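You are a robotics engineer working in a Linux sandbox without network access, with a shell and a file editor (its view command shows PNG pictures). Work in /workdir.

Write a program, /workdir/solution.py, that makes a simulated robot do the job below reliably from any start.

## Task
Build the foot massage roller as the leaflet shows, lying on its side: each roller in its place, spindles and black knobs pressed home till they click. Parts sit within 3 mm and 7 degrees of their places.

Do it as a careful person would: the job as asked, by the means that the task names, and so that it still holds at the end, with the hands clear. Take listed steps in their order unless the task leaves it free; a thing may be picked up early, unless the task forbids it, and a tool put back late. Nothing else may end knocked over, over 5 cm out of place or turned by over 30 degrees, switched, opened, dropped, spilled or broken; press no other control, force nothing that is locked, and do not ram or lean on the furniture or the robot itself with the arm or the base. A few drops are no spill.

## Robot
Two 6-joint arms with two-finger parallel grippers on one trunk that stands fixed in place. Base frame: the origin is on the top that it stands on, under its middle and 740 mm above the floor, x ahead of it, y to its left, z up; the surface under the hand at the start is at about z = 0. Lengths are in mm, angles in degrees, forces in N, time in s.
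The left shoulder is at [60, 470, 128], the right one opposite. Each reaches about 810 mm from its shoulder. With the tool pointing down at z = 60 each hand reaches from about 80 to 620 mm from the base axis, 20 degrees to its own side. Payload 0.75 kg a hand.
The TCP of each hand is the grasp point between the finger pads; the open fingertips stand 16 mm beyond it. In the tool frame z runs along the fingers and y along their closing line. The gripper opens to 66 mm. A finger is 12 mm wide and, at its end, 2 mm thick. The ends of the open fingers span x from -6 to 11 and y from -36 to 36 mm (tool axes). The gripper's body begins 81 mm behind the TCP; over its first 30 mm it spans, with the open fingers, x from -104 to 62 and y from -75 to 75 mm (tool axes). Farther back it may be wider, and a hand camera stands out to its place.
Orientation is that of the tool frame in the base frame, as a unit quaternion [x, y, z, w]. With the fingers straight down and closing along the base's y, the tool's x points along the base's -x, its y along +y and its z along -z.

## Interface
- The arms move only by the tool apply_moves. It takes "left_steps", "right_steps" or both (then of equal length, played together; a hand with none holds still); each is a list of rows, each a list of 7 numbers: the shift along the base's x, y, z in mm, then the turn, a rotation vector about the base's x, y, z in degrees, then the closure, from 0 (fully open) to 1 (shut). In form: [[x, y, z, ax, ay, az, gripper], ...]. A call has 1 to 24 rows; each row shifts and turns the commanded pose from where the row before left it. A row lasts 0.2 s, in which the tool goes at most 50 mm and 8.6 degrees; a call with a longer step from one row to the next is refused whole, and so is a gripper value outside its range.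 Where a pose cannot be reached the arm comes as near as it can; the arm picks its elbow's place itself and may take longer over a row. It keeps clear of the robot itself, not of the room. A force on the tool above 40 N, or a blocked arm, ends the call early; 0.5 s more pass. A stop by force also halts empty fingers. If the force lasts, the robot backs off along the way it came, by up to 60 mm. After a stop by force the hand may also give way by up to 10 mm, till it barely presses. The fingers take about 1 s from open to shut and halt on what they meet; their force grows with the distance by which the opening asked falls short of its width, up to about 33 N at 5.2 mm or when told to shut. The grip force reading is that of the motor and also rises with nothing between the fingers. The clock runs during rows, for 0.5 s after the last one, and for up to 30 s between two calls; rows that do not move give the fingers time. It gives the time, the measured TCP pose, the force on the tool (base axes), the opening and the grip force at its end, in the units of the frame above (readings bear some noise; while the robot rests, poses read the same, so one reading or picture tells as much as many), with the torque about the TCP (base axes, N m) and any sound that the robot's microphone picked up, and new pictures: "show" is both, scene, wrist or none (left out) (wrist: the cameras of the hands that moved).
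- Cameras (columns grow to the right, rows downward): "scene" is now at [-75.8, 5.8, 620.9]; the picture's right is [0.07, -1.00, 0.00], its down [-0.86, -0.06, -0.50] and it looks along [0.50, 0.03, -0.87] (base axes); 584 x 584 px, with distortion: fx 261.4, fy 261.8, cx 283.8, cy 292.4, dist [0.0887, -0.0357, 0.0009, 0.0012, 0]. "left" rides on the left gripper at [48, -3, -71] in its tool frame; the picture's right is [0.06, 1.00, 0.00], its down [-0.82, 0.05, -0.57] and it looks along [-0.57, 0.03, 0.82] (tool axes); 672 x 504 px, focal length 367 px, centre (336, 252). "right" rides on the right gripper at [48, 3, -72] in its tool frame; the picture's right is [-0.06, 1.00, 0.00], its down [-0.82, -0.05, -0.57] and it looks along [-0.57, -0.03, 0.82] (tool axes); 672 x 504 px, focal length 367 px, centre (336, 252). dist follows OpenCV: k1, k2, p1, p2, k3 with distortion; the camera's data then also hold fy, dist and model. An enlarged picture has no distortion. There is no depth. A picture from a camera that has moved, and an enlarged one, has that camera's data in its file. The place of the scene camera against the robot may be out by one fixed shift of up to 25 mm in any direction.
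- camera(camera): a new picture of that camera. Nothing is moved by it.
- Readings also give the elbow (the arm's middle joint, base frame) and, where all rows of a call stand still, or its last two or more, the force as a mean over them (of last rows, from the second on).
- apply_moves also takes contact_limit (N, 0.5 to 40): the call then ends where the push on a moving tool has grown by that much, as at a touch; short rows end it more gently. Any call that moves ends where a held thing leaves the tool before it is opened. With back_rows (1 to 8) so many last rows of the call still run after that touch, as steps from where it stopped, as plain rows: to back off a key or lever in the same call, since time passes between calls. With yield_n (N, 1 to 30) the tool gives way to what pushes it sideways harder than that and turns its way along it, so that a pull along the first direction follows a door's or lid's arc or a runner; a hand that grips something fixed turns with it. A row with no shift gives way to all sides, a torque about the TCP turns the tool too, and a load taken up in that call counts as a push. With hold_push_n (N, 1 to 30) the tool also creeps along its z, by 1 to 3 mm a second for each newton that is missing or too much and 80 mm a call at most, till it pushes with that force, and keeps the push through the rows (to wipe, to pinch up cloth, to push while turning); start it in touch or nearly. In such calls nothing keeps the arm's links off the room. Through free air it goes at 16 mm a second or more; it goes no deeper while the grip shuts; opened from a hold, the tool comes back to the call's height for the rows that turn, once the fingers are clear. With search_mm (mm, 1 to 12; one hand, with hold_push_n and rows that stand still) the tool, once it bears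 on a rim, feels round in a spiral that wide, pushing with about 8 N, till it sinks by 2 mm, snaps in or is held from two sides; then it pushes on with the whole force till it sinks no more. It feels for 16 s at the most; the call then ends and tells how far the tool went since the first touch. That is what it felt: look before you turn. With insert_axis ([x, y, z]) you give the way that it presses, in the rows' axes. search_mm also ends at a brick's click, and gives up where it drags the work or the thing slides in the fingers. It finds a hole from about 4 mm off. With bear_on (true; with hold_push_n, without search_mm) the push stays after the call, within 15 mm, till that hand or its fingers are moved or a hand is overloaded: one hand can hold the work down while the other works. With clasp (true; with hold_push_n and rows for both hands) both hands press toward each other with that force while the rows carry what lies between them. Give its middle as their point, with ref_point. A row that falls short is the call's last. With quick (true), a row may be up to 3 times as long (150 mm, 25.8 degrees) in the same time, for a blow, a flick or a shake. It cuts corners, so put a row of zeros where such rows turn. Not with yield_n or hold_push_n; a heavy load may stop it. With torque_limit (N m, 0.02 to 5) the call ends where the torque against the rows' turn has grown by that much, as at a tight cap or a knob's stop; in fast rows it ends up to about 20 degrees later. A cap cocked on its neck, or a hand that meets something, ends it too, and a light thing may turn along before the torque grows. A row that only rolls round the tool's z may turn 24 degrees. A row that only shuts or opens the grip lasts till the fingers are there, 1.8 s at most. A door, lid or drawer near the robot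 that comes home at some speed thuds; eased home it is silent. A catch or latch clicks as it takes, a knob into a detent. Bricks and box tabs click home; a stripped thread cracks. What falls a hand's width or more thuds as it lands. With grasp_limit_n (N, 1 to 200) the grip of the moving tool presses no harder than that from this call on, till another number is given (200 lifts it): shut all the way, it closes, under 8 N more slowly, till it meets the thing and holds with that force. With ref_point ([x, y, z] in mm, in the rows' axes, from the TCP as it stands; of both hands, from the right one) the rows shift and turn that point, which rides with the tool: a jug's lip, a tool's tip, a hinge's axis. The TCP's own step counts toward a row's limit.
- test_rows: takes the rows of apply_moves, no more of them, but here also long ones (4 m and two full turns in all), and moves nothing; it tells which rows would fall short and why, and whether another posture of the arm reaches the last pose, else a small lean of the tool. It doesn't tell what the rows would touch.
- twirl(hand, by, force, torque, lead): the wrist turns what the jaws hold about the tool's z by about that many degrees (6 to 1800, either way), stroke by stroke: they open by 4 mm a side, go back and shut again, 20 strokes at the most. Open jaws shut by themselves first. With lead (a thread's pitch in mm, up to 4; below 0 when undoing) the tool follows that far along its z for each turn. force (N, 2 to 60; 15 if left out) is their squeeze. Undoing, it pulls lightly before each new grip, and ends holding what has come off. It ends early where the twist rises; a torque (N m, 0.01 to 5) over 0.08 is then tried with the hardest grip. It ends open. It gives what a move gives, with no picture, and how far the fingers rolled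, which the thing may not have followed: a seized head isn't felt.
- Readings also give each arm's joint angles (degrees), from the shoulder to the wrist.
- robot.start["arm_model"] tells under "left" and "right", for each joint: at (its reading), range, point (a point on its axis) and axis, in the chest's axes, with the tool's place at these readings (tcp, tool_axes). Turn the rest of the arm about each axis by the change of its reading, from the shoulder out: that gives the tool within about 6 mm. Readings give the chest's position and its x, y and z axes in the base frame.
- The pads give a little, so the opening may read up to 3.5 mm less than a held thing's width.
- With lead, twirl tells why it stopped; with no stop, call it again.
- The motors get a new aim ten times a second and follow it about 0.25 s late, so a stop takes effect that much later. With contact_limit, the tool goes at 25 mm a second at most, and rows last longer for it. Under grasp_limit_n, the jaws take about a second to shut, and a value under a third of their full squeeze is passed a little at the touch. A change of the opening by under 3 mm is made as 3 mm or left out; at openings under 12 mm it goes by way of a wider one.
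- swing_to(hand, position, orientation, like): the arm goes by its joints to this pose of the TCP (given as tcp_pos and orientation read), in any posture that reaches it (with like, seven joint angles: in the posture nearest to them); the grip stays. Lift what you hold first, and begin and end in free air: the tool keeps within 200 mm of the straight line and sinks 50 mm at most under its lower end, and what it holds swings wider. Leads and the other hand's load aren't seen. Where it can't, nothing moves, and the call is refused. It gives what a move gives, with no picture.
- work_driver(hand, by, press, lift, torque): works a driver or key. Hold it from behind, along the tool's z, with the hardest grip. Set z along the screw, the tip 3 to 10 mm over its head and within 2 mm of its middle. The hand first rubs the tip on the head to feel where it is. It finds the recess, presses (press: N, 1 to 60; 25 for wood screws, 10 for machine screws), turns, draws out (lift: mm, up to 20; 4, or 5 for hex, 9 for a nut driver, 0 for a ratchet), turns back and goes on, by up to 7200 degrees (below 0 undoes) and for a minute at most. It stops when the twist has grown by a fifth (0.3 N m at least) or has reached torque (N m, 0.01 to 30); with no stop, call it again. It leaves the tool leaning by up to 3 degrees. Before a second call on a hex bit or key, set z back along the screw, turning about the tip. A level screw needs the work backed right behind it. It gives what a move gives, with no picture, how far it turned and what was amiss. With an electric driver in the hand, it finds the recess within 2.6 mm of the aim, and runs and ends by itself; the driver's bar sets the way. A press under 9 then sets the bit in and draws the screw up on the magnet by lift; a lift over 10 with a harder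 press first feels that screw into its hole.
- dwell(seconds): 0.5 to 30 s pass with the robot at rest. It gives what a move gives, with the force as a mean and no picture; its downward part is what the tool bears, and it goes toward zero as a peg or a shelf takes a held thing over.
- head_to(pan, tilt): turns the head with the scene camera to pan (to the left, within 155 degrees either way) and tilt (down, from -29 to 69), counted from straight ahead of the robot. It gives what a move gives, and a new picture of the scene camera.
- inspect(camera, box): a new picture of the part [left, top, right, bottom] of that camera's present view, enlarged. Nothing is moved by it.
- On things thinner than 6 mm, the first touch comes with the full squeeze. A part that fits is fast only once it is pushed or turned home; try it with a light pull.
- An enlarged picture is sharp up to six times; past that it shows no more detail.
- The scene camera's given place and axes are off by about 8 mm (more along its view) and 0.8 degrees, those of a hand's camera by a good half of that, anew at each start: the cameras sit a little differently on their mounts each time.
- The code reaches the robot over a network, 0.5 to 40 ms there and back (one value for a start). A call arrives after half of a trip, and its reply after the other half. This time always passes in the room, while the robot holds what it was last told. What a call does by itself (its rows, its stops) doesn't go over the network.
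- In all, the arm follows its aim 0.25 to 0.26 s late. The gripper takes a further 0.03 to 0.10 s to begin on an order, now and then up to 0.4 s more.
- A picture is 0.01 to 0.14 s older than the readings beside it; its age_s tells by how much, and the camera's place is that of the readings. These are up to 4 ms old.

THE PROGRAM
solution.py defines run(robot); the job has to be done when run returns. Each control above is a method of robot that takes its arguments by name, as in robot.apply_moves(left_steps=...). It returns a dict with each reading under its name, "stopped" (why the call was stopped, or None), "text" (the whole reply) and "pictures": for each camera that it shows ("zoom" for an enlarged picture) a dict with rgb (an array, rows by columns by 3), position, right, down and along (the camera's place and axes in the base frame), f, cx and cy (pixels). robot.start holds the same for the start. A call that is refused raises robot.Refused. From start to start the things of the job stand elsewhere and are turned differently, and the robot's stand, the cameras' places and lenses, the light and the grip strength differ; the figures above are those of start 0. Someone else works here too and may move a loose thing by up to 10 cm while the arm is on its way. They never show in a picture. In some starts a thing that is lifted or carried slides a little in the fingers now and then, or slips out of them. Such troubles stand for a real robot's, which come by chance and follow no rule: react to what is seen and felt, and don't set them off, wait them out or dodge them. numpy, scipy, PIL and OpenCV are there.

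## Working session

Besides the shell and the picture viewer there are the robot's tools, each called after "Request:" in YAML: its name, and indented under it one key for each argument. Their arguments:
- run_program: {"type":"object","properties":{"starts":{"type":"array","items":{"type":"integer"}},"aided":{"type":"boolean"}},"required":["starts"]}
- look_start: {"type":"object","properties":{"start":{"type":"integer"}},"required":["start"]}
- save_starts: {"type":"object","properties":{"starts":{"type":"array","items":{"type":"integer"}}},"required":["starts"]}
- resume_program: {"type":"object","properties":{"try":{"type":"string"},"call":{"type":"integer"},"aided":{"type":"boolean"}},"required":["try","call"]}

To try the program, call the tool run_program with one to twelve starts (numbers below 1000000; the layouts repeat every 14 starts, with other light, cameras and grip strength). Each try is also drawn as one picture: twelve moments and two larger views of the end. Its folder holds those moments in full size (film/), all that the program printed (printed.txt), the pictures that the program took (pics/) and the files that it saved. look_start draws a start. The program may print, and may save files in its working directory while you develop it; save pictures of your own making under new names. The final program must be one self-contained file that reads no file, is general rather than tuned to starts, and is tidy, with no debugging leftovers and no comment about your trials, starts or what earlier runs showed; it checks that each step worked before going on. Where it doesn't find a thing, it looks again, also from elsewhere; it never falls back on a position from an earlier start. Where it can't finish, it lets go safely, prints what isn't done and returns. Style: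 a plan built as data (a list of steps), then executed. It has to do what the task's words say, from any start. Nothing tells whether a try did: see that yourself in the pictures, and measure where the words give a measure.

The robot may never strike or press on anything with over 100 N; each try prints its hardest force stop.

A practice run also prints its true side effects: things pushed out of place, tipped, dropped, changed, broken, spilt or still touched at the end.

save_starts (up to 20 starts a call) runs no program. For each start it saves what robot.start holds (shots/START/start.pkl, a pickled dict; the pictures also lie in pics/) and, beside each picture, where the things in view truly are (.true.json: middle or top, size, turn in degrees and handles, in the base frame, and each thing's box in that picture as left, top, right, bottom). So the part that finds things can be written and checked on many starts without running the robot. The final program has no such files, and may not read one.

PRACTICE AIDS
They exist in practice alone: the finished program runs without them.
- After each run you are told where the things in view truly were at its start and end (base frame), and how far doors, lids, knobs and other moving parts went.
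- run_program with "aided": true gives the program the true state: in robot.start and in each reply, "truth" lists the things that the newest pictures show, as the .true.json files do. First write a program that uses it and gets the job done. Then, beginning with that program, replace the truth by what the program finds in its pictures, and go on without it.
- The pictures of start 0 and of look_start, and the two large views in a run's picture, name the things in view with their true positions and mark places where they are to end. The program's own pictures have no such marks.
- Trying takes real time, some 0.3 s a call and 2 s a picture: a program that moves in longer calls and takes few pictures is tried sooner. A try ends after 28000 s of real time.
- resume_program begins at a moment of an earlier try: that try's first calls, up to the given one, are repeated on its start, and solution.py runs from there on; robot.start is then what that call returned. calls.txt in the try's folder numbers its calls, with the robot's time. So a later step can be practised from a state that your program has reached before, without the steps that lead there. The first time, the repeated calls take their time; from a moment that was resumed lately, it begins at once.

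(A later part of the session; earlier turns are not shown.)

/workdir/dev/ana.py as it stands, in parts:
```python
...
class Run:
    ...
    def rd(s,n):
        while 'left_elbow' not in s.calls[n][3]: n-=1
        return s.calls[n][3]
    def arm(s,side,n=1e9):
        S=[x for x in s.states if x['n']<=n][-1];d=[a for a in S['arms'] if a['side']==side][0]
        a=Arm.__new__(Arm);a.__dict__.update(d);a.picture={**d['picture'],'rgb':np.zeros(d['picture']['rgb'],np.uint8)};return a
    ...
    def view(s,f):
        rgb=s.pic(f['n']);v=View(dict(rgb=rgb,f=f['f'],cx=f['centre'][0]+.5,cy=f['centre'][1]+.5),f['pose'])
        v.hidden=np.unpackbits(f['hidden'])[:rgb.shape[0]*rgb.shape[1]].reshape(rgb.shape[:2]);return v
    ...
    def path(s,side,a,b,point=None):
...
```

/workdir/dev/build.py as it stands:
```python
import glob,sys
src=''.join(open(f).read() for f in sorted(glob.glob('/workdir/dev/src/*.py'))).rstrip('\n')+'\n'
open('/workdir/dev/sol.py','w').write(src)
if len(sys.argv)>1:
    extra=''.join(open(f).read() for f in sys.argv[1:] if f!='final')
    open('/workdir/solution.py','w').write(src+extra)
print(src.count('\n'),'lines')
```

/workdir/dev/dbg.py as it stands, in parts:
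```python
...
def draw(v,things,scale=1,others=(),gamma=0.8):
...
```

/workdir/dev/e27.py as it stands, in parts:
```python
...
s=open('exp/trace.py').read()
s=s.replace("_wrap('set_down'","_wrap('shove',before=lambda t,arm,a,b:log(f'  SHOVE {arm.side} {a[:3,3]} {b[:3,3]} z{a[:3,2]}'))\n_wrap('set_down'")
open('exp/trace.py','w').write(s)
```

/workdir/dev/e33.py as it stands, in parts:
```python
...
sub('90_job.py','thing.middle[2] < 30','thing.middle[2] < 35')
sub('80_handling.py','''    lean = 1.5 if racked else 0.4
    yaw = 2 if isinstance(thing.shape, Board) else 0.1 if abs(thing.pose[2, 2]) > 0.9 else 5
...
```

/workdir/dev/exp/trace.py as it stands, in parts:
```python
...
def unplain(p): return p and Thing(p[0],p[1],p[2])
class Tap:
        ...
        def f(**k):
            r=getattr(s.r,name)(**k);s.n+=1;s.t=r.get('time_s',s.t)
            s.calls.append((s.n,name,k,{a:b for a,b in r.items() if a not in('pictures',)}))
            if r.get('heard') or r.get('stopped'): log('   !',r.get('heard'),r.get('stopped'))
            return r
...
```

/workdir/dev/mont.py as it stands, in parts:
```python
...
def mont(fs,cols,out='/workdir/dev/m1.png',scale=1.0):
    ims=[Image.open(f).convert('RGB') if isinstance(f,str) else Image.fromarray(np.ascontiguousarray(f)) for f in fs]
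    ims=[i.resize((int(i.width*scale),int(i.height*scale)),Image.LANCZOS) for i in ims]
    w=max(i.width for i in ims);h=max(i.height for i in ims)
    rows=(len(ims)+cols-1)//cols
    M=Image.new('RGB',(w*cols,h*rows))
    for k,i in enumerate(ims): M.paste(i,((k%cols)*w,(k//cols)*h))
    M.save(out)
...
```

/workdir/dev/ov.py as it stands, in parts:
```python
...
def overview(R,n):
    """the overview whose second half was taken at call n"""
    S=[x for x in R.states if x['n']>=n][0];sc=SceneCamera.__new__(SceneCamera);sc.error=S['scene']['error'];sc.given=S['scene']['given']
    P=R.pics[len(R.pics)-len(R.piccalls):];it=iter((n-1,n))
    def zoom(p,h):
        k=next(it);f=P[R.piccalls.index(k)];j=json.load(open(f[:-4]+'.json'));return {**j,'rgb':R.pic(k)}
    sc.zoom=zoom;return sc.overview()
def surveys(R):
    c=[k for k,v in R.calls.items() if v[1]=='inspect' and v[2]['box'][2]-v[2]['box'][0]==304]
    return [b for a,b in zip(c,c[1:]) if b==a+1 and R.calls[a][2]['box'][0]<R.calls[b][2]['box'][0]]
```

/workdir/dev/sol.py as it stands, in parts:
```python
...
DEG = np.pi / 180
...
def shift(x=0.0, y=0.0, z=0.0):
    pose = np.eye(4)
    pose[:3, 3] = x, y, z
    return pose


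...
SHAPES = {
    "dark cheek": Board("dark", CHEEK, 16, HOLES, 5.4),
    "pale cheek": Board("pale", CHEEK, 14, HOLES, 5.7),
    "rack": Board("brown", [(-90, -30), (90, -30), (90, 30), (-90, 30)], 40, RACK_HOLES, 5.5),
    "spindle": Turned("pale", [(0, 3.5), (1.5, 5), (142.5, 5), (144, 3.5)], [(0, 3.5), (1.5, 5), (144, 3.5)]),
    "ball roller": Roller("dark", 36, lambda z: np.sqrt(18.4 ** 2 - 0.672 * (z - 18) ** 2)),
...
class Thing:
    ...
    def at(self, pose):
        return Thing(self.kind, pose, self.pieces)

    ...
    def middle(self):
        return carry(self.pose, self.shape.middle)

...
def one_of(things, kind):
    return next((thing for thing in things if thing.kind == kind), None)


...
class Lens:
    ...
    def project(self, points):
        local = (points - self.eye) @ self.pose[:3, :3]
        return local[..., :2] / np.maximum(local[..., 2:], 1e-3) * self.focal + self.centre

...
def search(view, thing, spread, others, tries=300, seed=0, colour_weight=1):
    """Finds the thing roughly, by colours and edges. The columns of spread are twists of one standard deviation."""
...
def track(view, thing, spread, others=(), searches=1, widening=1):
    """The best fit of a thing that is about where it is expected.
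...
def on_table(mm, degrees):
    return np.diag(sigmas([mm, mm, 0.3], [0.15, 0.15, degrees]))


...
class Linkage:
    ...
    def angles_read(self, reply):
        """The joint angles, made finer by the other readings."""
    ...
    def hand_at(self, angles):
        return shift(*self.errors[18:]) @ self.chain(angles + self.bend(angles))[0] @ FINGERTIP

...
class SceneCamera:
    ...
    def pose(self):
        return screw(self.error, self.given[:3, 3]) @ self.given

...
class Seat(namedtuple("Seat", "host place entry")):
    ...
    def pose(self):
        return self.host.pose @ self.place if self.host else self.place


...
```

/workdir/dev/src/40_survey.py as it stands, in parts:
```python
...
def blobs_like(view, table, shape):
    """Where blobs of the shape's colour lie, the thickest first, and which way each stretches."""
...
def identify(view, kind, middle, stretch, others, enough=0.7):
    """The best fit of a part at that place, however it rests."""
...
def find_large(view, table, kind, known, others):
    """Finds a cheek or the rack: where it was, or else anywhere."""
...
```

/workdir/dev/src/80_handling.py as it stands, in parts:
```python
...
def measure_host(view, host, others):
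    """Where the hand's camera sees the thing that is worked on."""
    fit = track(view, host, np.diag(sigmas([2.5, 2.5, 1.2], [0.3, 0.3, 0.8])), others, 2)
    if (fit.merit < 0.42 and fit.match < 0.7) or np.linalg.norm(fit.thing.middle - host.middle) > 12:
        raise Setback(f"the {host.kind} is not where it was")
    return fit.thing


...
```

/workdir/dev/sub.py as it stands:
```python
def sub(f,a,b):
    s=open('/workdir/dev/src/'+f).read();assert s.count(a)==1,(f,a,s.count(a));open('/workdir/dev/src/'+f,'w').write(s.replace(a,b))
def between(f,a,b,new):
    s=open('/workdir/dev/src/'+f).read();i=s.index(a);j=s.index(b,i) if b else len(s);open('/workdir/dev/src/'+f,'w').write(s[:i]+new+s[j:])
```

```bash
cd /workdir/dev; grep -v "settled\|dip \|wiggle" /workdir/runs/052_start133/trace.txt | awk '$1>=128 && $1<=300' | grep -v "measure_host\|STEP" | cut -c1-170; cat ov.py | head -30; cat src/40_survey.py
```

```text
 128   309     spot spindle e0.94 c0.67 s1.00 d[ 0.4 -0.7 -0.2][-0.3 -0.1  0. ]
 128   309   SETBACK the spindle does not lie as it was seen
 132   315   survey 22 missing {} lying [] cheek [209.3  -0.    0. ] pieces 0
 132   315   move spindle [342.3 226.5  78. ] left tilt30 J[-24.8   6.8 119.4 -38.8  52.9  99.4] -> dark cheek [222.1 -73.9   5.5]
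 137   328     spot spindle e0.81 c0.78 s1.00 d[ -1.9 -10.    0.7][ 0.9  0.  -0. ]
 139   332     spot spindle e0.76 c0.71 s0.82 d[0.1 0.6 0. ][-0.2  0.1 -0. ]
 142   336    took gap 8.6
 146   343     measure_load spindle e0.91 c0.76 s0.39 d[-1.2 -2.1  0.1][-1.2  0.9 -0. ]
 146   343       swing [-0.1 -0.2  0. ][ 0.2 -0.1 -0. ] tip [219.5 -78.3  32.2]
 153   350    enter True miss[ 0.4  0.8  4.8 -0.2  0.1  1.2] F2.3
 154   351    lowered miss[ 1.   0.   0.1  0.  -0.2  0.3] F2.7 J[-64.9  34.7  74.5 -30.   54.7  64.2]
 157   354    bottomed miss[ 1.2  1.5  0.3  0.6 -0.3 -0.1] F1.8
 166   366     measure_piece spindle e0.91 c0.85 s1.00 d[ 0.6 -0.1  0. ][-0.   0.5 -0. ]
 166   366   survey 21 missing {} lying [] cheek [209.   -0.9   0. ] pieces 1
 170   376     measure_piece spindle e0.92 c0.91 s1.00 d[ 0.1 -0.   0. ][ 0.   0.2 -0. ]
 173   379    bear_down right [221.8 -75.1 149.8] J[65.4 14.4 82.5  4.4 84.6 53.6] F3.3
 176   382    ! snap None
 182   390   survey 21 missing {} lying [] cheek [209.3  -1.2   0.1] pieces 1
 182   390   move spindle [316.6 141.9  78. ] left tilt10 J[-48.    9.4  99.8 -11.   63.5  57.2] -> dark cheek [218.2 -25.    5.6]
 186   403     spot spindle e0.79 c0.75 s1.00 d[ -3.3 -12.8  -0.2][-0.8  0.5  0. ]
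 186   403   SETBACK the spindle does not lie as it was seen
 190   409   survey 21 missing {} lying [] cheek [209.3  -1.2   0.1] pieces 1
 190   409   move spindle [316.6 141.9  78. ] left tilt10 J[-48.    9.4  99.9 -11.   63.4  57.2] -> dark cheek [218.2 -25.    5.6]
 194   421     spot spindle e0.83 c0.77 s1.00 d[ -3.2 -14.   -0. ][-1.6  0.6  0. ]
 194   421   SETBACK the spindle does not lie as it was seen
 198   427   survey 20 missing {'spindle': 1} lying [] cheek [209.3  -1.2   0.1] pieces 1
 230   498   look_around spindle [(array([258.9, 242.8,   5. ]), np.False_)]
 230   498   move spindle [258.9 242.8   5. ] LYING left tilt75 J[ -46.8   -0.3  136.7  -10.8   27.5 -159.3] -> None [287.7 376.9   5. ]
 235   518     spot spindle e0.07 c-0.00 s0.87 d[ 0.4 -0.2  0. ][-0.  -0.   0.1]
 235   518   SETBACK the spindle does not lie as it was seen
 240   530   survey 20 missing {'spindle': 1} lying [] cheek [209.3  -1.2   0.1] pieces 1
 245   543   look_around spindle [(array([370.2, 172.9,   5. ]), np.False_)]
 245   543   SETBACK no way is found to move the spindle
 245   543   SHOVE left [346.9  86.    7. ] [372.2 180.6   7. ] z[-0.4  0.  -0.9]
 260   584   survey 21 missing {} lying [] cheek [209.3  -1.2   0.1] pieces 1
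 260   584   move spindle [293.3  57.5  78. ] left tilt0 J[-60.7  23.9  77.6  -1.8  76.5  62.2] -> dark cheek [218.2 -25.1   5.6]
 264   598     spot spindle e0.82 c0.86 s1.00 d[-0.6 -1.2 -0.1][-0.8  0.3  0. ]
 266   600     spot spindle e0.83 c0.87 s1.00 d[-0.1 -0.4  0.3][-0.3  0.3 -0. ]
 272   608    took gap 8.6
 276   616     measure_load spindle e0.86 c0.83 s0.64 d[-0.4  1.1  0.8][2.4 0.8 0. ]
 276   616       swing [-0.1  0.4  0.6][-0.2 -0.  -0. ] tip [216.7 -31.5  30.8]
 281   622    enter True miss[-0.4 -1.6  6.1 -1.3 -0.4 -1.8] F0.7
 283   624    lowered miss[-0.2 -0.2 -1.  -1.4 -0.5 -0.4] F0.1 J[-72.   34.8  59.5  -1.7  82.6  -5.6]
 285   625    bottomed miss[-0.1 -0.4  0.6  0.   0.   0.1] F3.2
 293   636     measure_piece spindle e0.89 c0.92 s1.00 d[0.5 0.2 0. ][-0.2  0.4  0. ]
 293   636   survey 20 missing {} lying [] cheek [210.   -1.4   0.1] pieces 2
 297   645     measure_piece spindle e0.86 c0.82 s1.00 d[0.1 0.2 0.1][-0.3 -0.1 -0. ]
from ana import *
import json
def overview(R,n):
    """the overview whose second half was taken at call n"""
    S=[x for x in R.states if x['n']>=n][0];sc=SceneCamera.__new__(SceneCamera);sc.error=S['scene']['error'];sc.given=S['scene']['given']
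    P=R.pics[len(R.pics)-len(R.piccalls):];it=iter((n-1,n))
    def zoom(p,h):
        k=next(it);f=P[R.piccalls.index(k)];j=json.load(open(f[:-4]+'.json'));return {**j,'rgb':R.pic(k)}
    sc.zoom=zoom;return sc.overview()
def surveys(R):
    c=[k for k,v in R.calls.items() if v[1]=='inspect' and v[2]['box'][2]-v[2]['box'][0]==304]
    return [b for a,b in zip(c,c[1:]) if b==a+1 and R.calls[a][2]['box'][0]<R.calls[b][2]['box'][0]]

# ---------------------------------------------------------------- finding the things on the table

LARGE_THINGS = ["dark cheek", "pale cheek", "rack"]
SMALL_PARTS = ["ball roller", "ribbed roller", "studded roller", "spool roller", "knob", "spindle"]


class SceneCamera:
    """The head's camera, turned to the table for good, and the error of its given pose."""

    def __init__(self, robot):
        self.robot, self.error = robot, np.zeros(6)
        self.whole = robot.head_to(pan=0, tilt=64)["pictures"]["scene"]
        self.given = given_pose(self.whole)

    @property
    def pose(self):
        return screw(self.error, self.given[:3, 3]) @ self.given

    def zoom(self, point, half):
        """An enlarged picture round the point, that many pixels to each side."""
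        whole = self.whole
        matrix = np.array([[whole["f"], 0, whole["cx"]], [0, whole["fy"], whole["cy"]], [0, 0, 1]])
        local = carry(inverse(self.pose), [point])
        middle = cv2.projectPoints(local, np.zeros(3), np.zeros(3), matrix, np.array(whole["dist"]))[0].ravel()
        middle = np.clip(middle, half, np.array(whole["rgb"].shape[1::-1]) - half).astype(int)
        box = [int(v) for v in np.r_[middle - half, middle + half]]
        return self.robot.inspect(camera="scene", box=box)["pictures"]["zoom"]

    def close_up(self, thing):
        reach = np.linalg.norm(thing.skin - thing.middle, axis=1).max() + 20
        half = int(max(50, reach * Lens(self.whole, self.pose).pixels_per_mm(thing.middle)))
        return View(self.zoom(thing.middle, half), self.pose)

    def overview(self):
        """Both halves of the table, joined into one picture."""
        joined = {"f": 560, "cx": 600, "cy": 260, "rgb": np.zeros((620, 1200, 3), np.float32)}
        for y, columns in ((330, slice(0, 600)), (-330, slice(600, 1200))):
            half = self.zoom((130, y, 0), 152)
            scale = joined["f"] / half["f"]
            offset = [joined[key] - 0.5 - scale * (half[key] - 0.5) for key in ("cx", "cy")]
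            warped = cv2.warpAffine(balanced(half["rgb"]), np.c_[np.eye(2) * scale, offset], (1200, 620))
            joined["rgb"][:, columns] = warped[:, columns]
        return View(joined, self.pose)


def large_blobs(mask, least):
    """The blobs of a mask that have at least that many pixels."""
    solid = cv2.morphologyEx(np.uint8(mask > 0.5), cv2.MORPH_OPEN, np.ones((3, 3)))
    _, labels, stats, _ = cv2.connectedComponentsWithStats(solid)
    return np.uint8(np.r_[False, stats[1:, cv2.CC_STAT_AREA] >= least][labels])


def hull_of(mask):
    return cv2.approxPolyDP(cv2.convexHull(cv2.findNonZero(mask)), 3, True)[:, 0]


def inset(corners, point):
    """How far within the outline of the table a point lies."""
    return cv2.pointPolygonTest(np.float32(corners[:, :2]), point[:2], True)


def leaflet_skin(corners):
    """Points all over the leaflet's stand, which leans back from the side of its outline that is nearest."""
    a, b = min(zip(corners, np.roll(corners, 1, 0)),
               key=lambda side: np.linalg.norm(sum(side)) - 4 * min(np.linalg.norm(side[0] - side[1]), 250))
    back = unit(np.cross([0, 0, 1], b - a))
    back *= np.sign(back @ a)
    along, depth = grid(span(-10, np.linalg.norm(b - a) + 10, 1.3), span(-2, 200, 1.3)).T[..., None]
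    return a + along * unit(b - a) + depth * back + np.minimum(depth * 1.8 + 5, 330) * [0, 0, 1]


def open_table(view):
    """The pixels in which parts may be looked for, the corners of the table, and the leaflet."""
    mat = large_blobs(view.masks["mat"], 15000)
    if not mat.any():
        raise Setback("the table is not in sight")
    table, leaflet = np.zeros_like(mat), np.zeros((0, 3))
    paint_hull(table, hull_of(mat), 1)
    table = cv2.erode(table, np.ones((5, 5)))
    paper = large_blobs(view.masks["white"] * (1 - view.masks["pale"]) * table, 600)
    if paper.any():
        paint_hull(table, hull_of(paper), 0, 4)
        leaflet = leaflet_skin(view.at_height(hull_of(paper), 0))
    scale = view.pixels_per_mm(view.at_height(view.centre[None], 0)[0])
    table[cv2.dilate(large_blobs(view.masks["black"], (48 * scale) ** 2), np.ones((9, 9))) > 0] = 0
    paint_hull(table, view.project(np.vstack([ring(58, z, 10)[0] for z in (0, 55)])), 0)
    return table, view.at_height(hull_of(mat), 0), leaflet


def blobs_like(view, table, shape):
    """Where blobs of the shape's colour lie, the thickest first, and which way each stretches."""
    mask = cv2.morphologyEx(np.uint8(view.masks[shape.colour] * table > 0.4), cv2.MORPH_CLOSE, np.ones((3, 3)))
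    cv2.drawContours(mask, cv2.findContours(mask, cv2.RETR_EXTERNAL, cv2.CHAIN_APPROX_SIMPLE)[0], -1, 1, -1)
    size = np.sort(shape.high - shape.low)
    pixels = np.argwhere(mask)[:, ::-1]
    points = view.at_height(pixels, size[0] / 2)
    thickness = cv2.distanceTransform(mask, cv2.DIST_L2, 3)[mask > 0] * ((points - view.eye) @ view.pose[:3, 2]) / view.focal
    left = thickness > 0.24 * size[1]
    while left.any():
        middle = deepest = points[np.argmax(thickness * left)]
        for _ in range(1 if size[2] < 100 else 4):
            near = np.linalg.norm(points - middle, axis=1) < 0.6 * size[2]
            middle = points[near].mean(0)
        stretch = np.linalg.eigh(np.cov(points[near, :2].T))[1][:, 1]
        yield middle, np.arctan2(stretch[1], stretch[0]) / DEG
        left &= ~near & (np.linalg.norm(points - deepest, axis=1) > 0.3 * size[2])


def ways_to_rest(kind, middle, stretch):
    """The poses in which a part may rest there, the usual one first."""
    shape = SHAPES[kind]
    place = shift(*middle[:2]) @ turn("z", stretch)
    if isinstance(shape, Board):
        return [place, place @ turn("z", 180)]
    lying = shift(z=shape.high[0]) @ turn("y", 90) @ shift(z=-shape.height / 2)
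    if kind == "spindle":
        return [place @ lying]
    poses = [place] + [place @ turn("z", angle) @ lying for angle in range(0, 180 if shape.bore else 360, 30)]
    return poses if shape.bore else poses + [place @ shift(z=shape.height) @ turn("y", 180)]


def grounded(view, fit, resting):
    """The fit, moved along the line of sight till it is as high and as level as the resting thing."""
    point = [0, 0, resting.shape.height] if resting.upright else resting.shape.middle
    levelled = turn("z", twist_between(resting.pose, fit.thing.pose)[5] / DEG) @ resting.pose
    target = view.at_height(view.project(carry(fit.thing.pose, [point])), carry(levelled, point)[2])[0]
    return fit._replace(thing=resting.at(shift(*(target - carry(levelled, point))) @ levelled))


def propped(view, kind, middle, stretch, others):
    """The best fit of a board that does not lie flat: it may rest on other things, or stand on its edge."""
    shape, fits = SHAPES[kind], []
    spread = np.kron(np.eye(2), turn("z", stretch)[:3, :3]) @ np.diag(sigmas([15, 10, 10], [10, 6, 8]))
    for heading, roll in grid((0, 180), (0, 30, -30, 60, -60, 90, -90)):
        centre = view.at_height(view.project(middle[None]), 18 + abs(roll) / 9)[0]
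        thing = Thing(kind, shift(*centre) @ turn("z", stretch + heading) @ turn("x", roll) @ shift(*-shape.middle))
        fits.append(fit_edges(view, search(view, thing, spread, others, 1500), thing, spread, others))
    fits = [track(view, fit.thing, spread / 2, others, 3) for fit in sorted(fits, key=lambda fit: -fit.merit)[:4]]
    best = max(fits, key=lambda fit: fit.credit)
    board = best.thing if best.thing.pose[2, 2] > 0 else best.thing.turned_over()
    lowest, sight = board.skin[:, 2].min(), board.middle - view.eye
    board = board.at(shift(*-sight / sight[2] * lowest * (lowest < 6)) @ board.pose)
    return best._replace(thing=board, edges=best.edges * (lowest > -12))


def identify(view, kind, middle, stretch, others, enough=0.7):
    """The best fit of a part at that place, however it rests."""
    fits, long = [], np.ptp(SHAPES[kind].skin) > 100
    for pose in ways_to_rest(kind, middle, stretch):
        thing = Thing(kind, pose)
        spread = np.diag(sigmas(15, [0.5, 0.5, 8]) if long else sigmas(4, [0.5, 0.5, 12]))
        fits.append(grounded(view, track(view, thing, spread, others), thing))
        if not long and fits[0].edges > enough:
            break
    best = max(fits, key=lambda fit: fit.merit + 0.04 * fit.thing.upright)
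    if kind == "pale cheek" and 0.3 < best.edges < 0.88:
        rival = propped(view, kind, middle, stretch, others)
        return rival if rival.edges > max(best.edges + 0.07, 0.7) else best
    return best


def cross_off(view, table, thing):
    for shape, pose in thing.solids:
        paint_hull(table, view.project(carry(pose, shape.skin[::3])), 0, 3)


def find_large(view, table, kind, known, others):
    """Finds a cheek or the rack: where it was, or else anywhere."""
    fits = [track(view, known, on_table(3, 1), others)] if known else []
    if not fits or fits[0].merit < 0.6:
        if known:
            guesses = [search(view, known, on_table(45, 20), others, 3000, seed) for seed in range(3)]
            fits += [track(view, guess, on_table(3, 1), others) for guess in guesses]
        if not known or len(known.pieces) == 1:
            blobs = itertools.islice(blobs_like(view, table, SHAPES[kind]), 4)
            fits += [identify(view, kind, middle, stretch, others) for middle, stretch in blobs]
    best = max(fits, key=lambda fit: fit.merit, default=None)
    return best.thing if best and best.merit > 0.45 else None


def spindle_in(view, rack, slot):
    """The spindle that the picture shows in that place of the rack, if any; it may lean."""
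    straight = Thing("spindle", rack.pose @ slot)
    if fit_edges(view, straight, straight, np.diag(sigmas(2, 0.7)), [rack]).edges > 0.48:
        return straight
    leaning = about(np.diag(sigmas(1, [3, 3, 0.3])), carry(straight.pose, [0, 0, 20]), straight.middle)
    fit = track(view, straight, leaning, [rack], 2)
    return fit.thing if fit.merit > 0.55 and fit.surprise < 2.5 else None


def recalled(view, known, rack):
    """The known things, but for those whose place the picture shows bare. A rack is full at first."""
    before = one_of(known, "rack")
    if rack and not before:
        known = known + [Thing("spindle", rack.pose @ slot) for slot in RACK_SLOTS]
    elif rack:
        moved = rack.pose @ inverse(before.pose)
        known = [thing.at(moved @ thing.pose) if thing.kind == "spindle" and thing.upright else thing for thing in known]
    return [thing for thing in known if sample(view.masks["mat"], view.project(thing.skin[::9])).mean() < 0.6]


def as_before(thing, known):
    """A spindle's ends look alike, so one that lies on the table is taken to lie the same way round as it did."""
    if thing.kind != "spindle":
        return thing
    before = min((other for other in known if other.kind == "spindle" and not other.upright),
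                 key=lambda other: np.linalg.norm(other.middle - thing.middle), default=thing)
    return thing.turned_over() if before.pose[:3, 2] @ thing.pose[:3, 2] < 0 else thing


def find_things(view, table, known, wanted):
    """Everything on the table. wanted tells how many loose things of each kind there have to be."""
    found = []
    for kind in ["dark cheek", "rack", "pale cheek"] if one_of(known, "rack") else LARGE_THINGS:
        thing = find_large(view, table, kind, one_of(known, kind), found) if wanted[kind] else None
        if thing:
            cross_off(view, table, thing)
            found.append(thing)
    rack = one_of(found, "rack")
    if rack and wanted["spindle"]:
        found += filter(None, [spindle_in(view, rack, slot) for slot in RACK_SLOTS])
    known = recalled(view, known, rack)
    for thing in found + known:
        if thing.kind == "spindle" and thing.upright:
            cross_off(view, table, thing)
    for kind in LARGE_THINGS + SMALL_PARTS:
        missing = wanted[kind] - sum(thing.kind == kind for thing in found)
        if missing <= 0:
            continue
        blobs = itertools.islice(blobs_like(view, table, SHAPES[kind]), missing + 3 if kind in SMALL_PARTS else 0)
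        fits = [identify(view, kind, middle, stretch, found, 0.55) for middle, stretch in blobs]
        rated = [(fit.merit, fit.thing) for fit in fits] + [(0.58, thing) for thing in known if thing.kind == kind]
        for merit, thing in sorted(rated, key=lambda rating: -rating[0]):
            if missing and merit > 0.48 and not any(thing.clashes_with(other) for other in found):
                cross_off(view, table, thing)
                found.append(as_before(thing, known))
                missing -= 1
    return found
```

```bash
cd /workdir/dev; cat > t63.py <<'E'
from ov import *
R=Run('052_start133');S=surveys(R);print(S[:24]);ims=[]
for n in [s for s in S if s<=262][-12:]:
    st=[x for x in R.states if x['n']>=n][0]
    T=[unplain(t) for t in st['things']]
    r=one_of(T,'rack');print(n,r.middle.round(1),np.arctan2(r.pose[1,0],r.pose[0,0])/DEG)
for n in (S[0],[s for s in S if s<=182][-1],[s for s in S if s<=198][-1],[s for s in S if s<=260][-1]):
    v=overview(R,n);st=[x for x in R.states if x['n']>=n][0]
    T=[unplain(t) for t in st['things']];r=one_of(T,'rack')
    im=draw(v,[t for t in T if t.kind in('rack','spindle')],2);c=(v.project(np.array([[318,128,20.]]))[0]*2).astype(int)
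    ims.append(im[max(c[1]-200,0):c[1]+160,c[0]-250:c[0]+250].copy())
mont(ims,2,'m1.png')
E
python3 t63.py
```

```text
[6, 8, 79, 108, 110, 121, 132, 165, 182, 190, 198, 240, 260, 292, 311, 339, 359, 397, 413, 444, 475, 510, 543, 574]
8 [323.8 163.1  20. ] 73.63106255417598
79 [323.8 163.1  20. ] 73.63106255417598
108 [323.8 163.1  20. ] 73.62840123704825
110 [323.8 163.2  20. ] 73.62235695229532
121 [323.8 163.1  20. ] 73.62386450753753
132 [323.8 163.1  20. ] 73.62870774079937
165 [322.7 163.   20. ] 74.1328348919664
182 [322.7 163.   20. ] 74.16478712549625
190 [322.8 163.   20. ] 74.16233127346881
198 [322.8 163.   20. ] 74.16148777029834
240 [322.8 163.   20. ] 74.16599790687498
260 [312.6 120.6  20. ] 72.96773122222137
```

View /workdir/dev/m1.png

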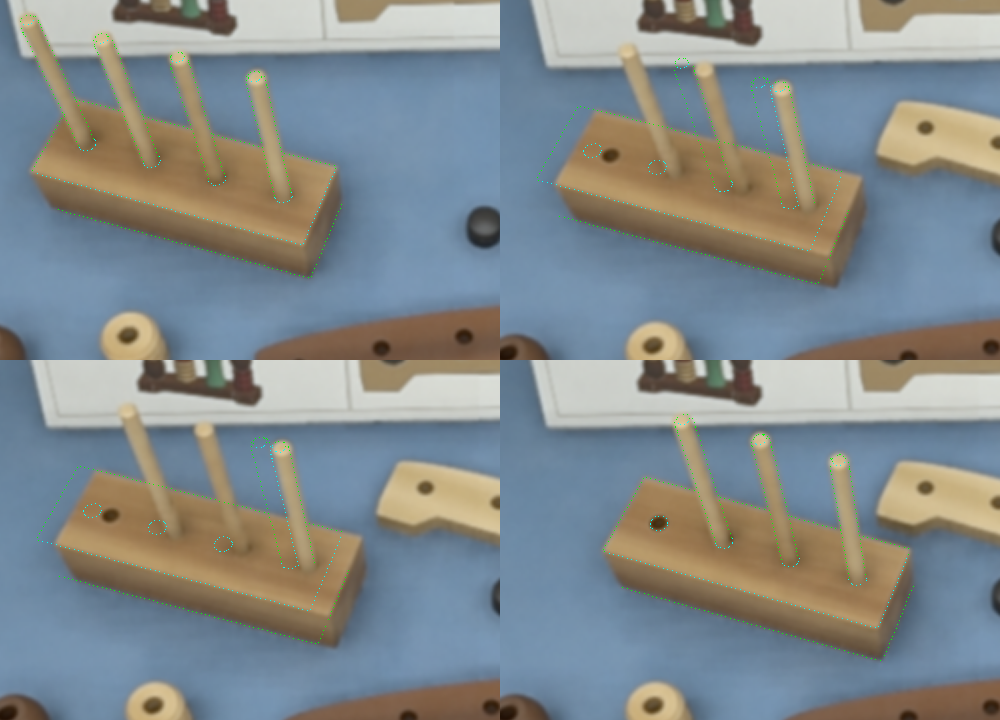

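```bash
cd /workdir/dev; cat > t64.py <<'E'
from ov import *
import time
for name in ['052_start133','052_start126','052_start130','052_start136','052_start137','051_start121','052_start131']:
    R=Run(name);S=surveys(R)
    for n in (S[2],S[6],S[len(S)//2],S[-8]):
        st=[x for x in R.states if x['n']>=n][0];T=[unplain(t) for t in st['things']];v=overview(R,n);out=[];found=[]
        for kind in ["dark cheek", "rack", "pale cheek"]:
            r=one_of(T,kind)
            if not r: continue
            t0=time.time();f=track(v,r,on_table(3,1),found);t1=time.time()
            ax=r.pose[:3,0]
            sh=[track(v,r.at(shift(*ax*d)@r.pose),on_table(3,1),found) for d in (-14,14)]
            sh=[s for s in sh if np.linalg.norm(s.thing.middle-f.thing.middle)>3]
            out.append(f"{kind[:4]} {f.merit:.2f} e{f.edges:.2f} shifted "+' '.join(f"{s.merit:.2f}/e{s.edges:.2f}" for s in sh));found.append(r)
        print(name[4:],n,' | '.join(out))
E
python3 t64.py
```

```text
start133 79 dark 0.84 e0.93 shifted  | rack 0.61 e0.63 shifted 0.81/e0.84 0.53/e0.52 | pale 0.84 e0.91 shifted 0.55/e0.53
start133 132 dark 0.84 e0.93 shifted 0.60/e0.58 | rack 0.62 e0.63 shifted 0.81/e0.84 0.53/e0.52 | pale 0.85 e0.95 shifted 0.57/e0.56 0.56/e0.60
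start133 475 dark 0.78 e0.81 shifted 0.21/e0.26 | rack 0.91 e0.96 shifted 0.66/e0.67 | pale 0.84 e0.95 shifted 0.56/e0.57 0.57/e0.61
start133 892 dark 0.67 e0.76 shifted 0.43/e0.48 | rack 0.94 e0.97 shifted 0.66/e0.65
start126 80 dark 0.86 e0.95 shifted  | rack 0.81 e0.83 shifted 0.61/e0.62 | pale 0.86 e0.95 shifted 0.61/e0.60
start126 157 dark 0.86 e0.94 shifted  | rack 0.83 e0.87 shifted  | pale 0.87 e0.86 shifted 
start126 463 dark 0.82 e0.84 shifted 0.24/e0.42 | rack 0.92 e0.98 shifted 0.63/e0.63 | pale 0.87 e0.86 shifted 
start126 780 dark 0.74 e0.80 shifted  | rack 0.92 e0.98 shifted 0.65/e0.65
start130 72 dark 0.84 e0.86 shifted 0.57/e0.52 | rack 0.88 e0.91 shifted 0.71/e0.68 0.70/e0.66 | pale 0.80 e0.84 shifted 
start130 151 dark 0.81 e0.95 shifted  | rack 0.89 e0.92 shifted 0.70/e0.67 | pale 0.88 e0.91 shifted 0.65/e0.58 0.67/e0.58
start130 567 dark 0.82 e0.88 shifted 0.23/e0.40 | rack 0.94 e0.97 shifted 0.68/e0.66 0.70/e0.66 | pale 0.88 e0.91 shifted 0.67/e0.58
start130 949 dark 0.71 e0.79 shifted  | rack 0.94 e0.97 shifted 0.69/e0.67 0.69/e0.67
start136 84 dark 0.85 e0.94 shifted  | rack 0.84 e0.83 shifted 0.61/e0.58 | pale 0.86 e0.91 shifted 0.54/e0.53
start136 171 dark 0.86 e0.92 shifted  | rack 0.90 e0.92 shifted  | pale 0.86 e0.91 shifted 0.55/e0.53
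start136 484 dark 0.80 e0.84 shifted  | rack 0.94 e0.98 shifted  | pale 0.87 e0.92 shifted 0.53/e0.52
start136 744 dark 0.73 e0.83 shifted  | rack 0.94 e0.98 shifted 0.71/e0.68
start137 78 dark 0.77 e0.94 shifted  | rack 0.80 e0.83 shifted 0.56/e0.57 0.61/e0.64 | pale 0.80 e0.96 shifted 0.54/e0.60 0.52/e0.55
start137 207 dark 0.78 e0.94 shifted 0.55/e0.60 | rack 0.80 e0.83 shifted 0.57/e0.58 0.61/e0.64 | pale 0.85 e0.93 shifted 
start137 499 dark 0.79 e0.81 shifted  | rack 0.91 e0.97 shifted  | pale 0.86 e0.93 shifted 
start137 899 dark 0.71 e0.80 shifted 0.43/e0.50 | rack 0.92 e0.97 shifted 
start121 101 dark 0.88 e0.95 shifted 0.62/e0.61 | rack 0.84 e0.84 shifted 0.65/e0.66 0.64/e0.65 | pale 0.87 e0.94 shifted 0.62/e0.61 0.59/e0.57
start121 171 dark 0.88 e0.96 shifted 0.62/e0.60 | rack 0.84 e0.84 shifted 0.65/e0.66 0.64/e0.64 | pale 0.91 e0.93 shifted 
start121 363 dark 0.90 e0.91 shifted 0.30/e0.35 | rack 0.94 e0.98 shifted 0.68/e0.68 0.67/e0.67 | pale 0.92 e0.93 shifted 
start121 470 dark 0.85 e0.86 shifted 0.27/e0.46 | rack 0.94 e0.98 shifted 0.67/e0.68 | pale 0.92 e0.94 shifted 
start131 85 dark 0.83 e0.95 shifted 0.58/e0.61 | rack 0.82 e0.86 shifted 0.60/e0.63 0.62/e0.61 | pale 0.84 e0.93 shifted 0.54/e0.55
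start131 166 dark 0.85 e0.94 shifted 0.43/e0.58 | rack 0.84 e0.88 shifted 0.60/e0.64 0.59/e0.60 | pale 0.85 e0.92 shifted 0.63/e0.64 0.63/e0.61
start131 472 dark 0.82 e0.86 shifted 0.23/e0.43 | rack 0.92 e0.98 shifted 0.66/e0.70 0.66/e0.67 | pale 0.86 e0.94 shifted 0.61/e0.61
start131 816 dark 0.72 e0.82 shifted 0.36/e0.43 | rack 0.93 e0.98 shifted 0.67/e0.69 0.66/e0.67
```

```bash
cd /workdir/dev; cat > t65.py <<'E'
from ov import *
R=Run('052_start133')
R.path('left',240,257,np.zeros(3))
A=R.arm('left',245)
for n in (247,249,251,252): 
    H=A.hand_at(A.angles_read(R.rd(n)));print(n,H[:3,0].round(2),H[:3,2].round(2),R.calls[n][3].get('stopped'))
E
python3 t65.py | cut -c1-200; cat src/50_routes.py
```

```text
240 inspe [299.5 449.1 247.3] dq 0 F [6.2, -2.3, 4.5] cmd [0 0 0 0 0 0] 
241 apply [183.9  88.2 261.7] dq [-66.67  40.   -48.14  -1.25  18.22 -10.7 ] F [-4.5, 11.4, -6.5] cmd [-124.4 -369.7   14.6    4.5    7.9  -57.9] 
242 apply [185.   90.7 265.3] dq [ 0.34 -0.84  0.48 -0.13 -0.29  0.29] F [2.9, -13.9, 6.6] cmd [ 2.4  7.5  8.7 -1.3 -0.   0.7] 
243 camer [185.   90.7 265.3] dq [0. 0. 0. 0. 0. 0.] F [2.9, -13.9, 6.6] cmd [0 0 0 0 0 0] 
244 apply [299.4 451.4 248.5] dq [ 67.13 -38.79  47.13   1.1  -17.22  11.08] F [-5.7, -1.7, -4.4] cmd [126.4 364.7 -21.   -3.8  -7.2  57.4] 
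245 apply [300.  449.4 244.7] dq [-0.89 -0.03  0.75  0.5  -0.84 -1.35] F [2.1, 1.5, 4.1] cmd [-2.5 -4.3 -7.4  0.3  0.8  0. ] 
246 apply [299.4 449.3 243.1] dq [-0.06  0.07  0.25  0.02 -0.03 -0.06] F [-2.4, 0.6, 0.1] cmd [0. 0. 0. 0. 0. 0.] 
247 apply [344.4  88.5  55.1] dq [-40.84  63.93 -45.72 -18.14   1.06  91.54] F [-10.6, 10.9, -1.3] cmd [  41.2 -369.5 -185.3  -24.9   14.  -129.4] 
248 apply [348.   86.5  56. ] dq [-0.27 -0.05 -0.55  0.98 -0.56 -0.43] F [2.1, -1.6, -5.1] cmd [ 3.6 -2.9 13.9 -0.9 -2.9  0.4] 
249 apply [346.6  88.   50.6] dq [ 0.03 -0.32  1.63 -0.01 -1.32  0.93] F [12.0, -12.8, -0.6] cmd [-3.3  2.5 -9.1  0.2  0.3 -0.6] 
250 apply [348.   86.7  52.5] dq [-0.02 -0.09 -0.34  0.07 -0.1   0.2 ] F [-2.2, 1.9, -3.6] cmd [ 4.1 -1.9  2.7 -0.6 -0.3  0.2] 
251 apply [346.1  87.6  13.8] dq [-0.08  1.71  4.48  0.04 -6.2   1.38] F [1.4, -0.3, 3.6] cmd [ -4.6   3.1 -53.5   1.5   1.    0.2] 
252 apply [346.   87.9   6.5] dq [ 0.    0.83  0.    0.02 -0.4   0.09] F [-5.4, 5.8, 1.9] cmd [ 2.4 -0.9 -5.3 -0.2 -0.3  0.5] 
253 apply [345.8  86.1   6.6] dq [ 0.01  0.   -0.01 -0.41 -0.28  0.01] F [-7.4, 7.3, 1.2] cmd [-0.3 -1.8  1.9 -0.5  0.1  0.2] 
254 apply [371.  179.7   8.2] dq [ 9.77 -8.45 15.33  3.   -4.02 10.69] F [10.8, -8.8, -4.1] cmd [31.2 98.4  7.2  0.2 -1.4  0.1] 
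255 apply [374.  180.6  68.2] dq [-0.01 -4.08 -5.26  0.75  9.08 -2.58] F [1.0, 0.0, -5.6] cmd [ 2.9 -1.5 63.   0.1 -0.7  0. ] 
256 apply [306.4 424.1 238.4] dq [ 25.23 -50.06  28.52  14.27   3.5  -96.68] F [0.6, 0.2, -4.6] cmd [-69.  250.5 163.9  22.8 -14.3 118.6] 
257 apply [300.3 447.6 252.9] dq [ 4.03 -2.39 -0.77  1.45  1.82 -6.34] F [0.5, -1.1, -4.3] cmd [-6.4 24.3 14.9  0.7 -1.4 10.3] 
247 [ 0.65  0.69 -0.31] [-0.44  0.01 -0.9 ] None
249 [ 0.66  0.69 -0.3 ] [-0.41  0.01 -0.91] None
251 [ 0.66  0.69 -0.29] [-0.4  -0.   -0.91] None
252 [ 0.66  0.69 -0.29] [-0.41  0.   -0.91] None

# ---------------------------------------------------------------- keeping clear of things

@functools.lru_cache(None)
def robot_body():
    """The heights of the robot's mast and its foot, and of the room that each shoulder needs."""
    x, y = np.indices(Terrain.SIZE) * Terrain.CELL + Terrain.CORNER[:, None, None]
    shoulder = np.sqrt((99 ** 2 - (x - 60) ** 2 - (abs(y) - 470) ** 2).clip(0))
    places = [(abs(x + 60) < 91) & (abs(y) < 31), np.hypot(x, y) < 52, shoulder > 0]
    return np.select(places, [700, 60, 128 + shoulder], -np.inf).astype(np.float32)


WIDE, HEADROOM = 18, 18  # margins, sideways and upward, for a hand on its way
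NARROW = 12, 6  # sideways margins for a hand that has got into a tight place


class Terrain:
    """The height of whatever stands on the table, on a grid."""
    CELL, CORNER, SIZE = 2.0, np.array([-450, -800]), (650, 800)

    def __init__(self, skins, floor=0.0):
        points = np.vstack(skins)
        self.maps = {0: np.maximum(robot_body(), floor)}
        np.maximum.at(self.maps[0], self.cells(points), points[:, 2].astype(np.float32))

    def cells(self, points):
        cells = np.round((points[..., :2] - self.CORNER) / self.CELL).astype(int)
        return cells[..., 0].clip(0, self.SIZE[0] - 1), cells[..., 1].clip(0, self.SIZE[1] - 1)

    def overlap(self, points, margin):
        """How far the points have to rise to be above all that is within the margin of them."""
        if margin not in self.maps:
            size = 2 * int(margin / self.CELL) + 1
            self.maps[margin] = cv2.dilate(self.maps[0], cv2.getStructuringElement(cv2.MORPH_ELLIPSE, (size, size)))
        return float((self.maps[margin][self.cells(points)] - points[:, 2]).max())


def moving_skin(gap, load=None):
    """Points on the hand and what it holds, in the hand's frame."""
    return np.vstack([hand_skin(gap)] + ([load.skin[::5]] if load else []))


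def rise_needed(arm, terrain, hand, skin, headroom, margin=WIDE):
    return max(0.0, terrain.overlap(np.vstack([carry(hand, skin), arm.forearm_skin(hand)]), margin) + headroom)


def route(arm, terrain, start, goal, skin, headroom=HEADROOM, margin=WIDE):
    """Poses from above the start to above the goal, over and round what is in the way."""
    first, last = arm.solve(start), arm.solve(goal)
    wrist = [0, 0, -WRIST_TO_TCP] - FINGERTIP[:3, 3]
    a, b = carry(start, wrist), carry(goal, wrist)
    length = np.linalg.norm(b - a)
    count = int(max(length / 22, abs(last - first)[3:].max() / (4 * DEG), abs(last - first)[[0, 5]].sum() / (6 * DEG))) + 2
    shares = np.linspace(0, 1, count)
    turned = [arm.chain(first + (last - first) * share + arm.errors[:6])[0][:3, :3] for share in shares]
    aside = unit(np.cross([0, 0, 1], b - a))
    slack = max(1.0, 0.3 - min(arm.leeway(start), arm.leeway(goal)))
    routes = []
    for bulge in (0, 0.15, -0.15, 0.3, -0.3):
        way = a + np.outer(shares, b - a) + np.outer(np.sin(np.pi * shares).clip(0) ** 0.7, aside * bulge * length)
        hands = np.array([frame(rotation, place - rotation @ wrist) for rotation, place in zip(turned, way)])
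        heights = np.array([hand[2, 3] + rise_needed(arm, terrain, hand, skin, headroom, margin) for hand in hands])
        heights = np.minimum(np.maximum.accumulate(heights), np.maximum.accumulate(heights[::-1])[::-1])
        hands[:, 2, 3] = (heights - 15 * abs(np.arange(count)[:, None] - np.arange(count))).max(1)
        cost = arm.strain(hands, slack).max() + hands[:, 2, 3].max() / 40 + 5 * abs(bulge)
        routes.append((cost, hands))
    cost, hands = min(routes, key=lambda option: option[0])
    return hands if np.isfinite(cost) else None


def travel(arm, terrain, goal, headroom=HEADROOM):
    """Goes straight up as far as needed, across, and straight down to the goal."""
    for margin in (WIDE, *NARROW):
        hands = route(arm, terrain, arm.hand, goal, moving_skin(arm.gap, arm.load), headroom, margin)
        if hands is not None:
            break
    else:
        raise Setback(f"the {arm.side} arm finds no way there")
    if hands[0, 2, 3] > arm.hand[2, 3] + 3:
        arm.line(hands[0], 12)
    arm.follow(hands[1:])
    if np.any(abs(arm.miss(hands[-1])) > sigmas(3, 2)):
        arm.line(hands[-1])
    if hands[-1, 2, 3] > goal[2, 3] + 3:
        arm.line(goal, 12)


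def park(arm, terrain):
    if np.any(abs(arm.miss(arm.berth)) > sigmas(25, 12)):
        travel(arm, terrain, arm.berth)


def go_to_look(arm, terrain, targets, gain, random, headroom=30):
    """Takes the hand's camera to where it gains most, of poses that look at the targets; tells whether it went."""
    lens, skin, options = arm.lens(), hand_skin(arm.gap), []
    for target in targets:
        bearing = np.arctan2(*(target - arm.shoulder)[1::-1]) / DEG
        hand = pointing(bearing + random.uniform(-130, 130), random.uniform(-15, 45))
        hand = shift(*(target - hand[:3, :3] @ [-0.3, 0, 1] * random.uniform(70, 260))) @ hand
        if arm.leeway(hand) > 3 and not rise_needed(arm, terrain, hand, skin, headroom):
            lens.pose = hand @ arm.camera_on_hand
            options.append((gain(arm, lens, hand) - 0.3 * arm.strain(hand), hand))
    for merit, hand in sorted(options, key=lambda option: -option[0]):
        if np.isfinite(merit) and route(arm, terrain, arm.hand, hand, skin, headroom) is not None:
            travel(arm, terrain, hand, headroom)
            return True
    return False


def look_around(arms, terrain, things, kind, first_eye):
    """Looks for a part with the hands' cameras, above all where that eye could not tell it from the things."""
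    random, solids = np.random.default_rng(), [solid for thing in things for solid in thing.solids]
    places = grid(span(-60, 600, 20), span(-600, 600, 20), [20])
    unseen = 1 + 50.0 * rays_blocked(first_eye, places, solids, 40)

    def in_sight(lens):
        seen = lens.shows(places) & (np.linalg.norm(places - lens.eye, axis=1) < 480)
        seen[seen] = ~rays_blocked(lens.eye, places[seen], solids)
        return seen

    for arm in arms:
        found = []
        for _ in range(5):
            targets = random.choice(places, 150, p=unseen / unseen.sum())
            if not found and go_to_look(arm, terrain, targets, lambda _, lens, __: unseen @ in_sight(lens) / 40, random):
                view = arm.look()
                unseen[in_sight(view)] *= 0.2
                with contextlib.suppress(Setback):
                    table = open_table(view)[0] & ~view.hidden
                    for thing in things:
                        cross_off(view, table, thing)
                    found = find_things(view, table, [], Counter([kind]))
        park(arm, terrain)
        if found:
            return found
    return []
```

```bash
cd /workdir/dev; python3 - <<'E'
from sub import *
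between('40_survey.py','def find_large(','def spindle_in','''def find_large(view, table, kind, known, others):
    """Finds a cheek or the rack: where it was, or else anywhere. Slid lengthwise, it still half fits where it was."""
    fits = [track(view, known, on_table(3, 1), others)] if known else []
    if known and fits[0].edges < 0.78:
        spreads = [on_table(12, 3)] * 2 + [on_table(45, 20)] * 3
        guesses = [search(view, known, spread, others, 3000, seed) for seed, spread in enumerate(spreads)]
        fits += [track(view, guess, on_table(3, 1), others) for guess in guesses]
    if not known or (len(known.pieces) == 1 and fits[0].merit < 0.6):
        blobs = itertools.islice(blobs_like(view, table, SHAPES[kind]), 4)
        fits += [identify(view, kind, middle, stretch, others) for middle, stretch in blobs]
    best = max(fits, key=lambda fit: fit.merit, default=None)
    return best.thing if best and best.merit > 0.45 else None


''')
sub('80_handling.py','[0.3, 0.3, 0.8])), others, 2)','[0.3, 0.3, 0.8])), others, 2, 4)')
E
python3 build.py; cat > t66.py <<'E'
from ana import *
import os,time,random
random.seed(1);tot=0;t0=time.time();M=[]
D=sorted(glob.glob('/workdir/runs/052_start*')+glob.glob('/workdir/runs/051_start12*'))[int(sys.argv[1])::2]
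for d in D:
    R=Run(d)
    for f in R.fits:
        if f['who']=='measure_host' and sum(f['score'][:2])<1.5:
            try: v=R.view(f)
            except Exception: continue
            E=unplain(f['thing']);oth=[unplain(o) for o in f['others']];S=f['spread'];T=unplain(f['fit'])
            g=track(v,E,S,oth,2,4);tot+=1
            m=np.linalg.norm(g.thing.skin-T.skin,axis=1).max();M.append(m)
            if m>1.5: print(d[14:],f['n'],len(E.pieces),np.round(f['score'][:3],2),np.round([g.edges,g.colour,g.share],2),round(m,1),(T.middle-E.middle).round(1),(g.thing.middle-E.middle).round(1),flush=True)
print(tot,time.time()-t0,np.percentile(M,[50,90]))
E
(timeout 560 python3 t66.py 0 > o0.txt & timeout 560 python3 t66.py 1 > o1.txt; wait); cat o0.txt o1.txt
```

```text
2265 lines
051_start122 89 1 [0.57 0.7  0.24] [0.89 0.89 0.25] 4.5 [-0.   0.6 -0.2] [-0.5 -0.5 -3.9]
98 67.29518532752991 [0.   0.26]
052_start135 806 17 [0.57 0.88 0.63] [0.65 0.92 0.73] 1.6 [-0.4 -0.1 -1.3] [-0.4  0.6 -2.1]
78 53.72830414772034 [0.   0.25]
```

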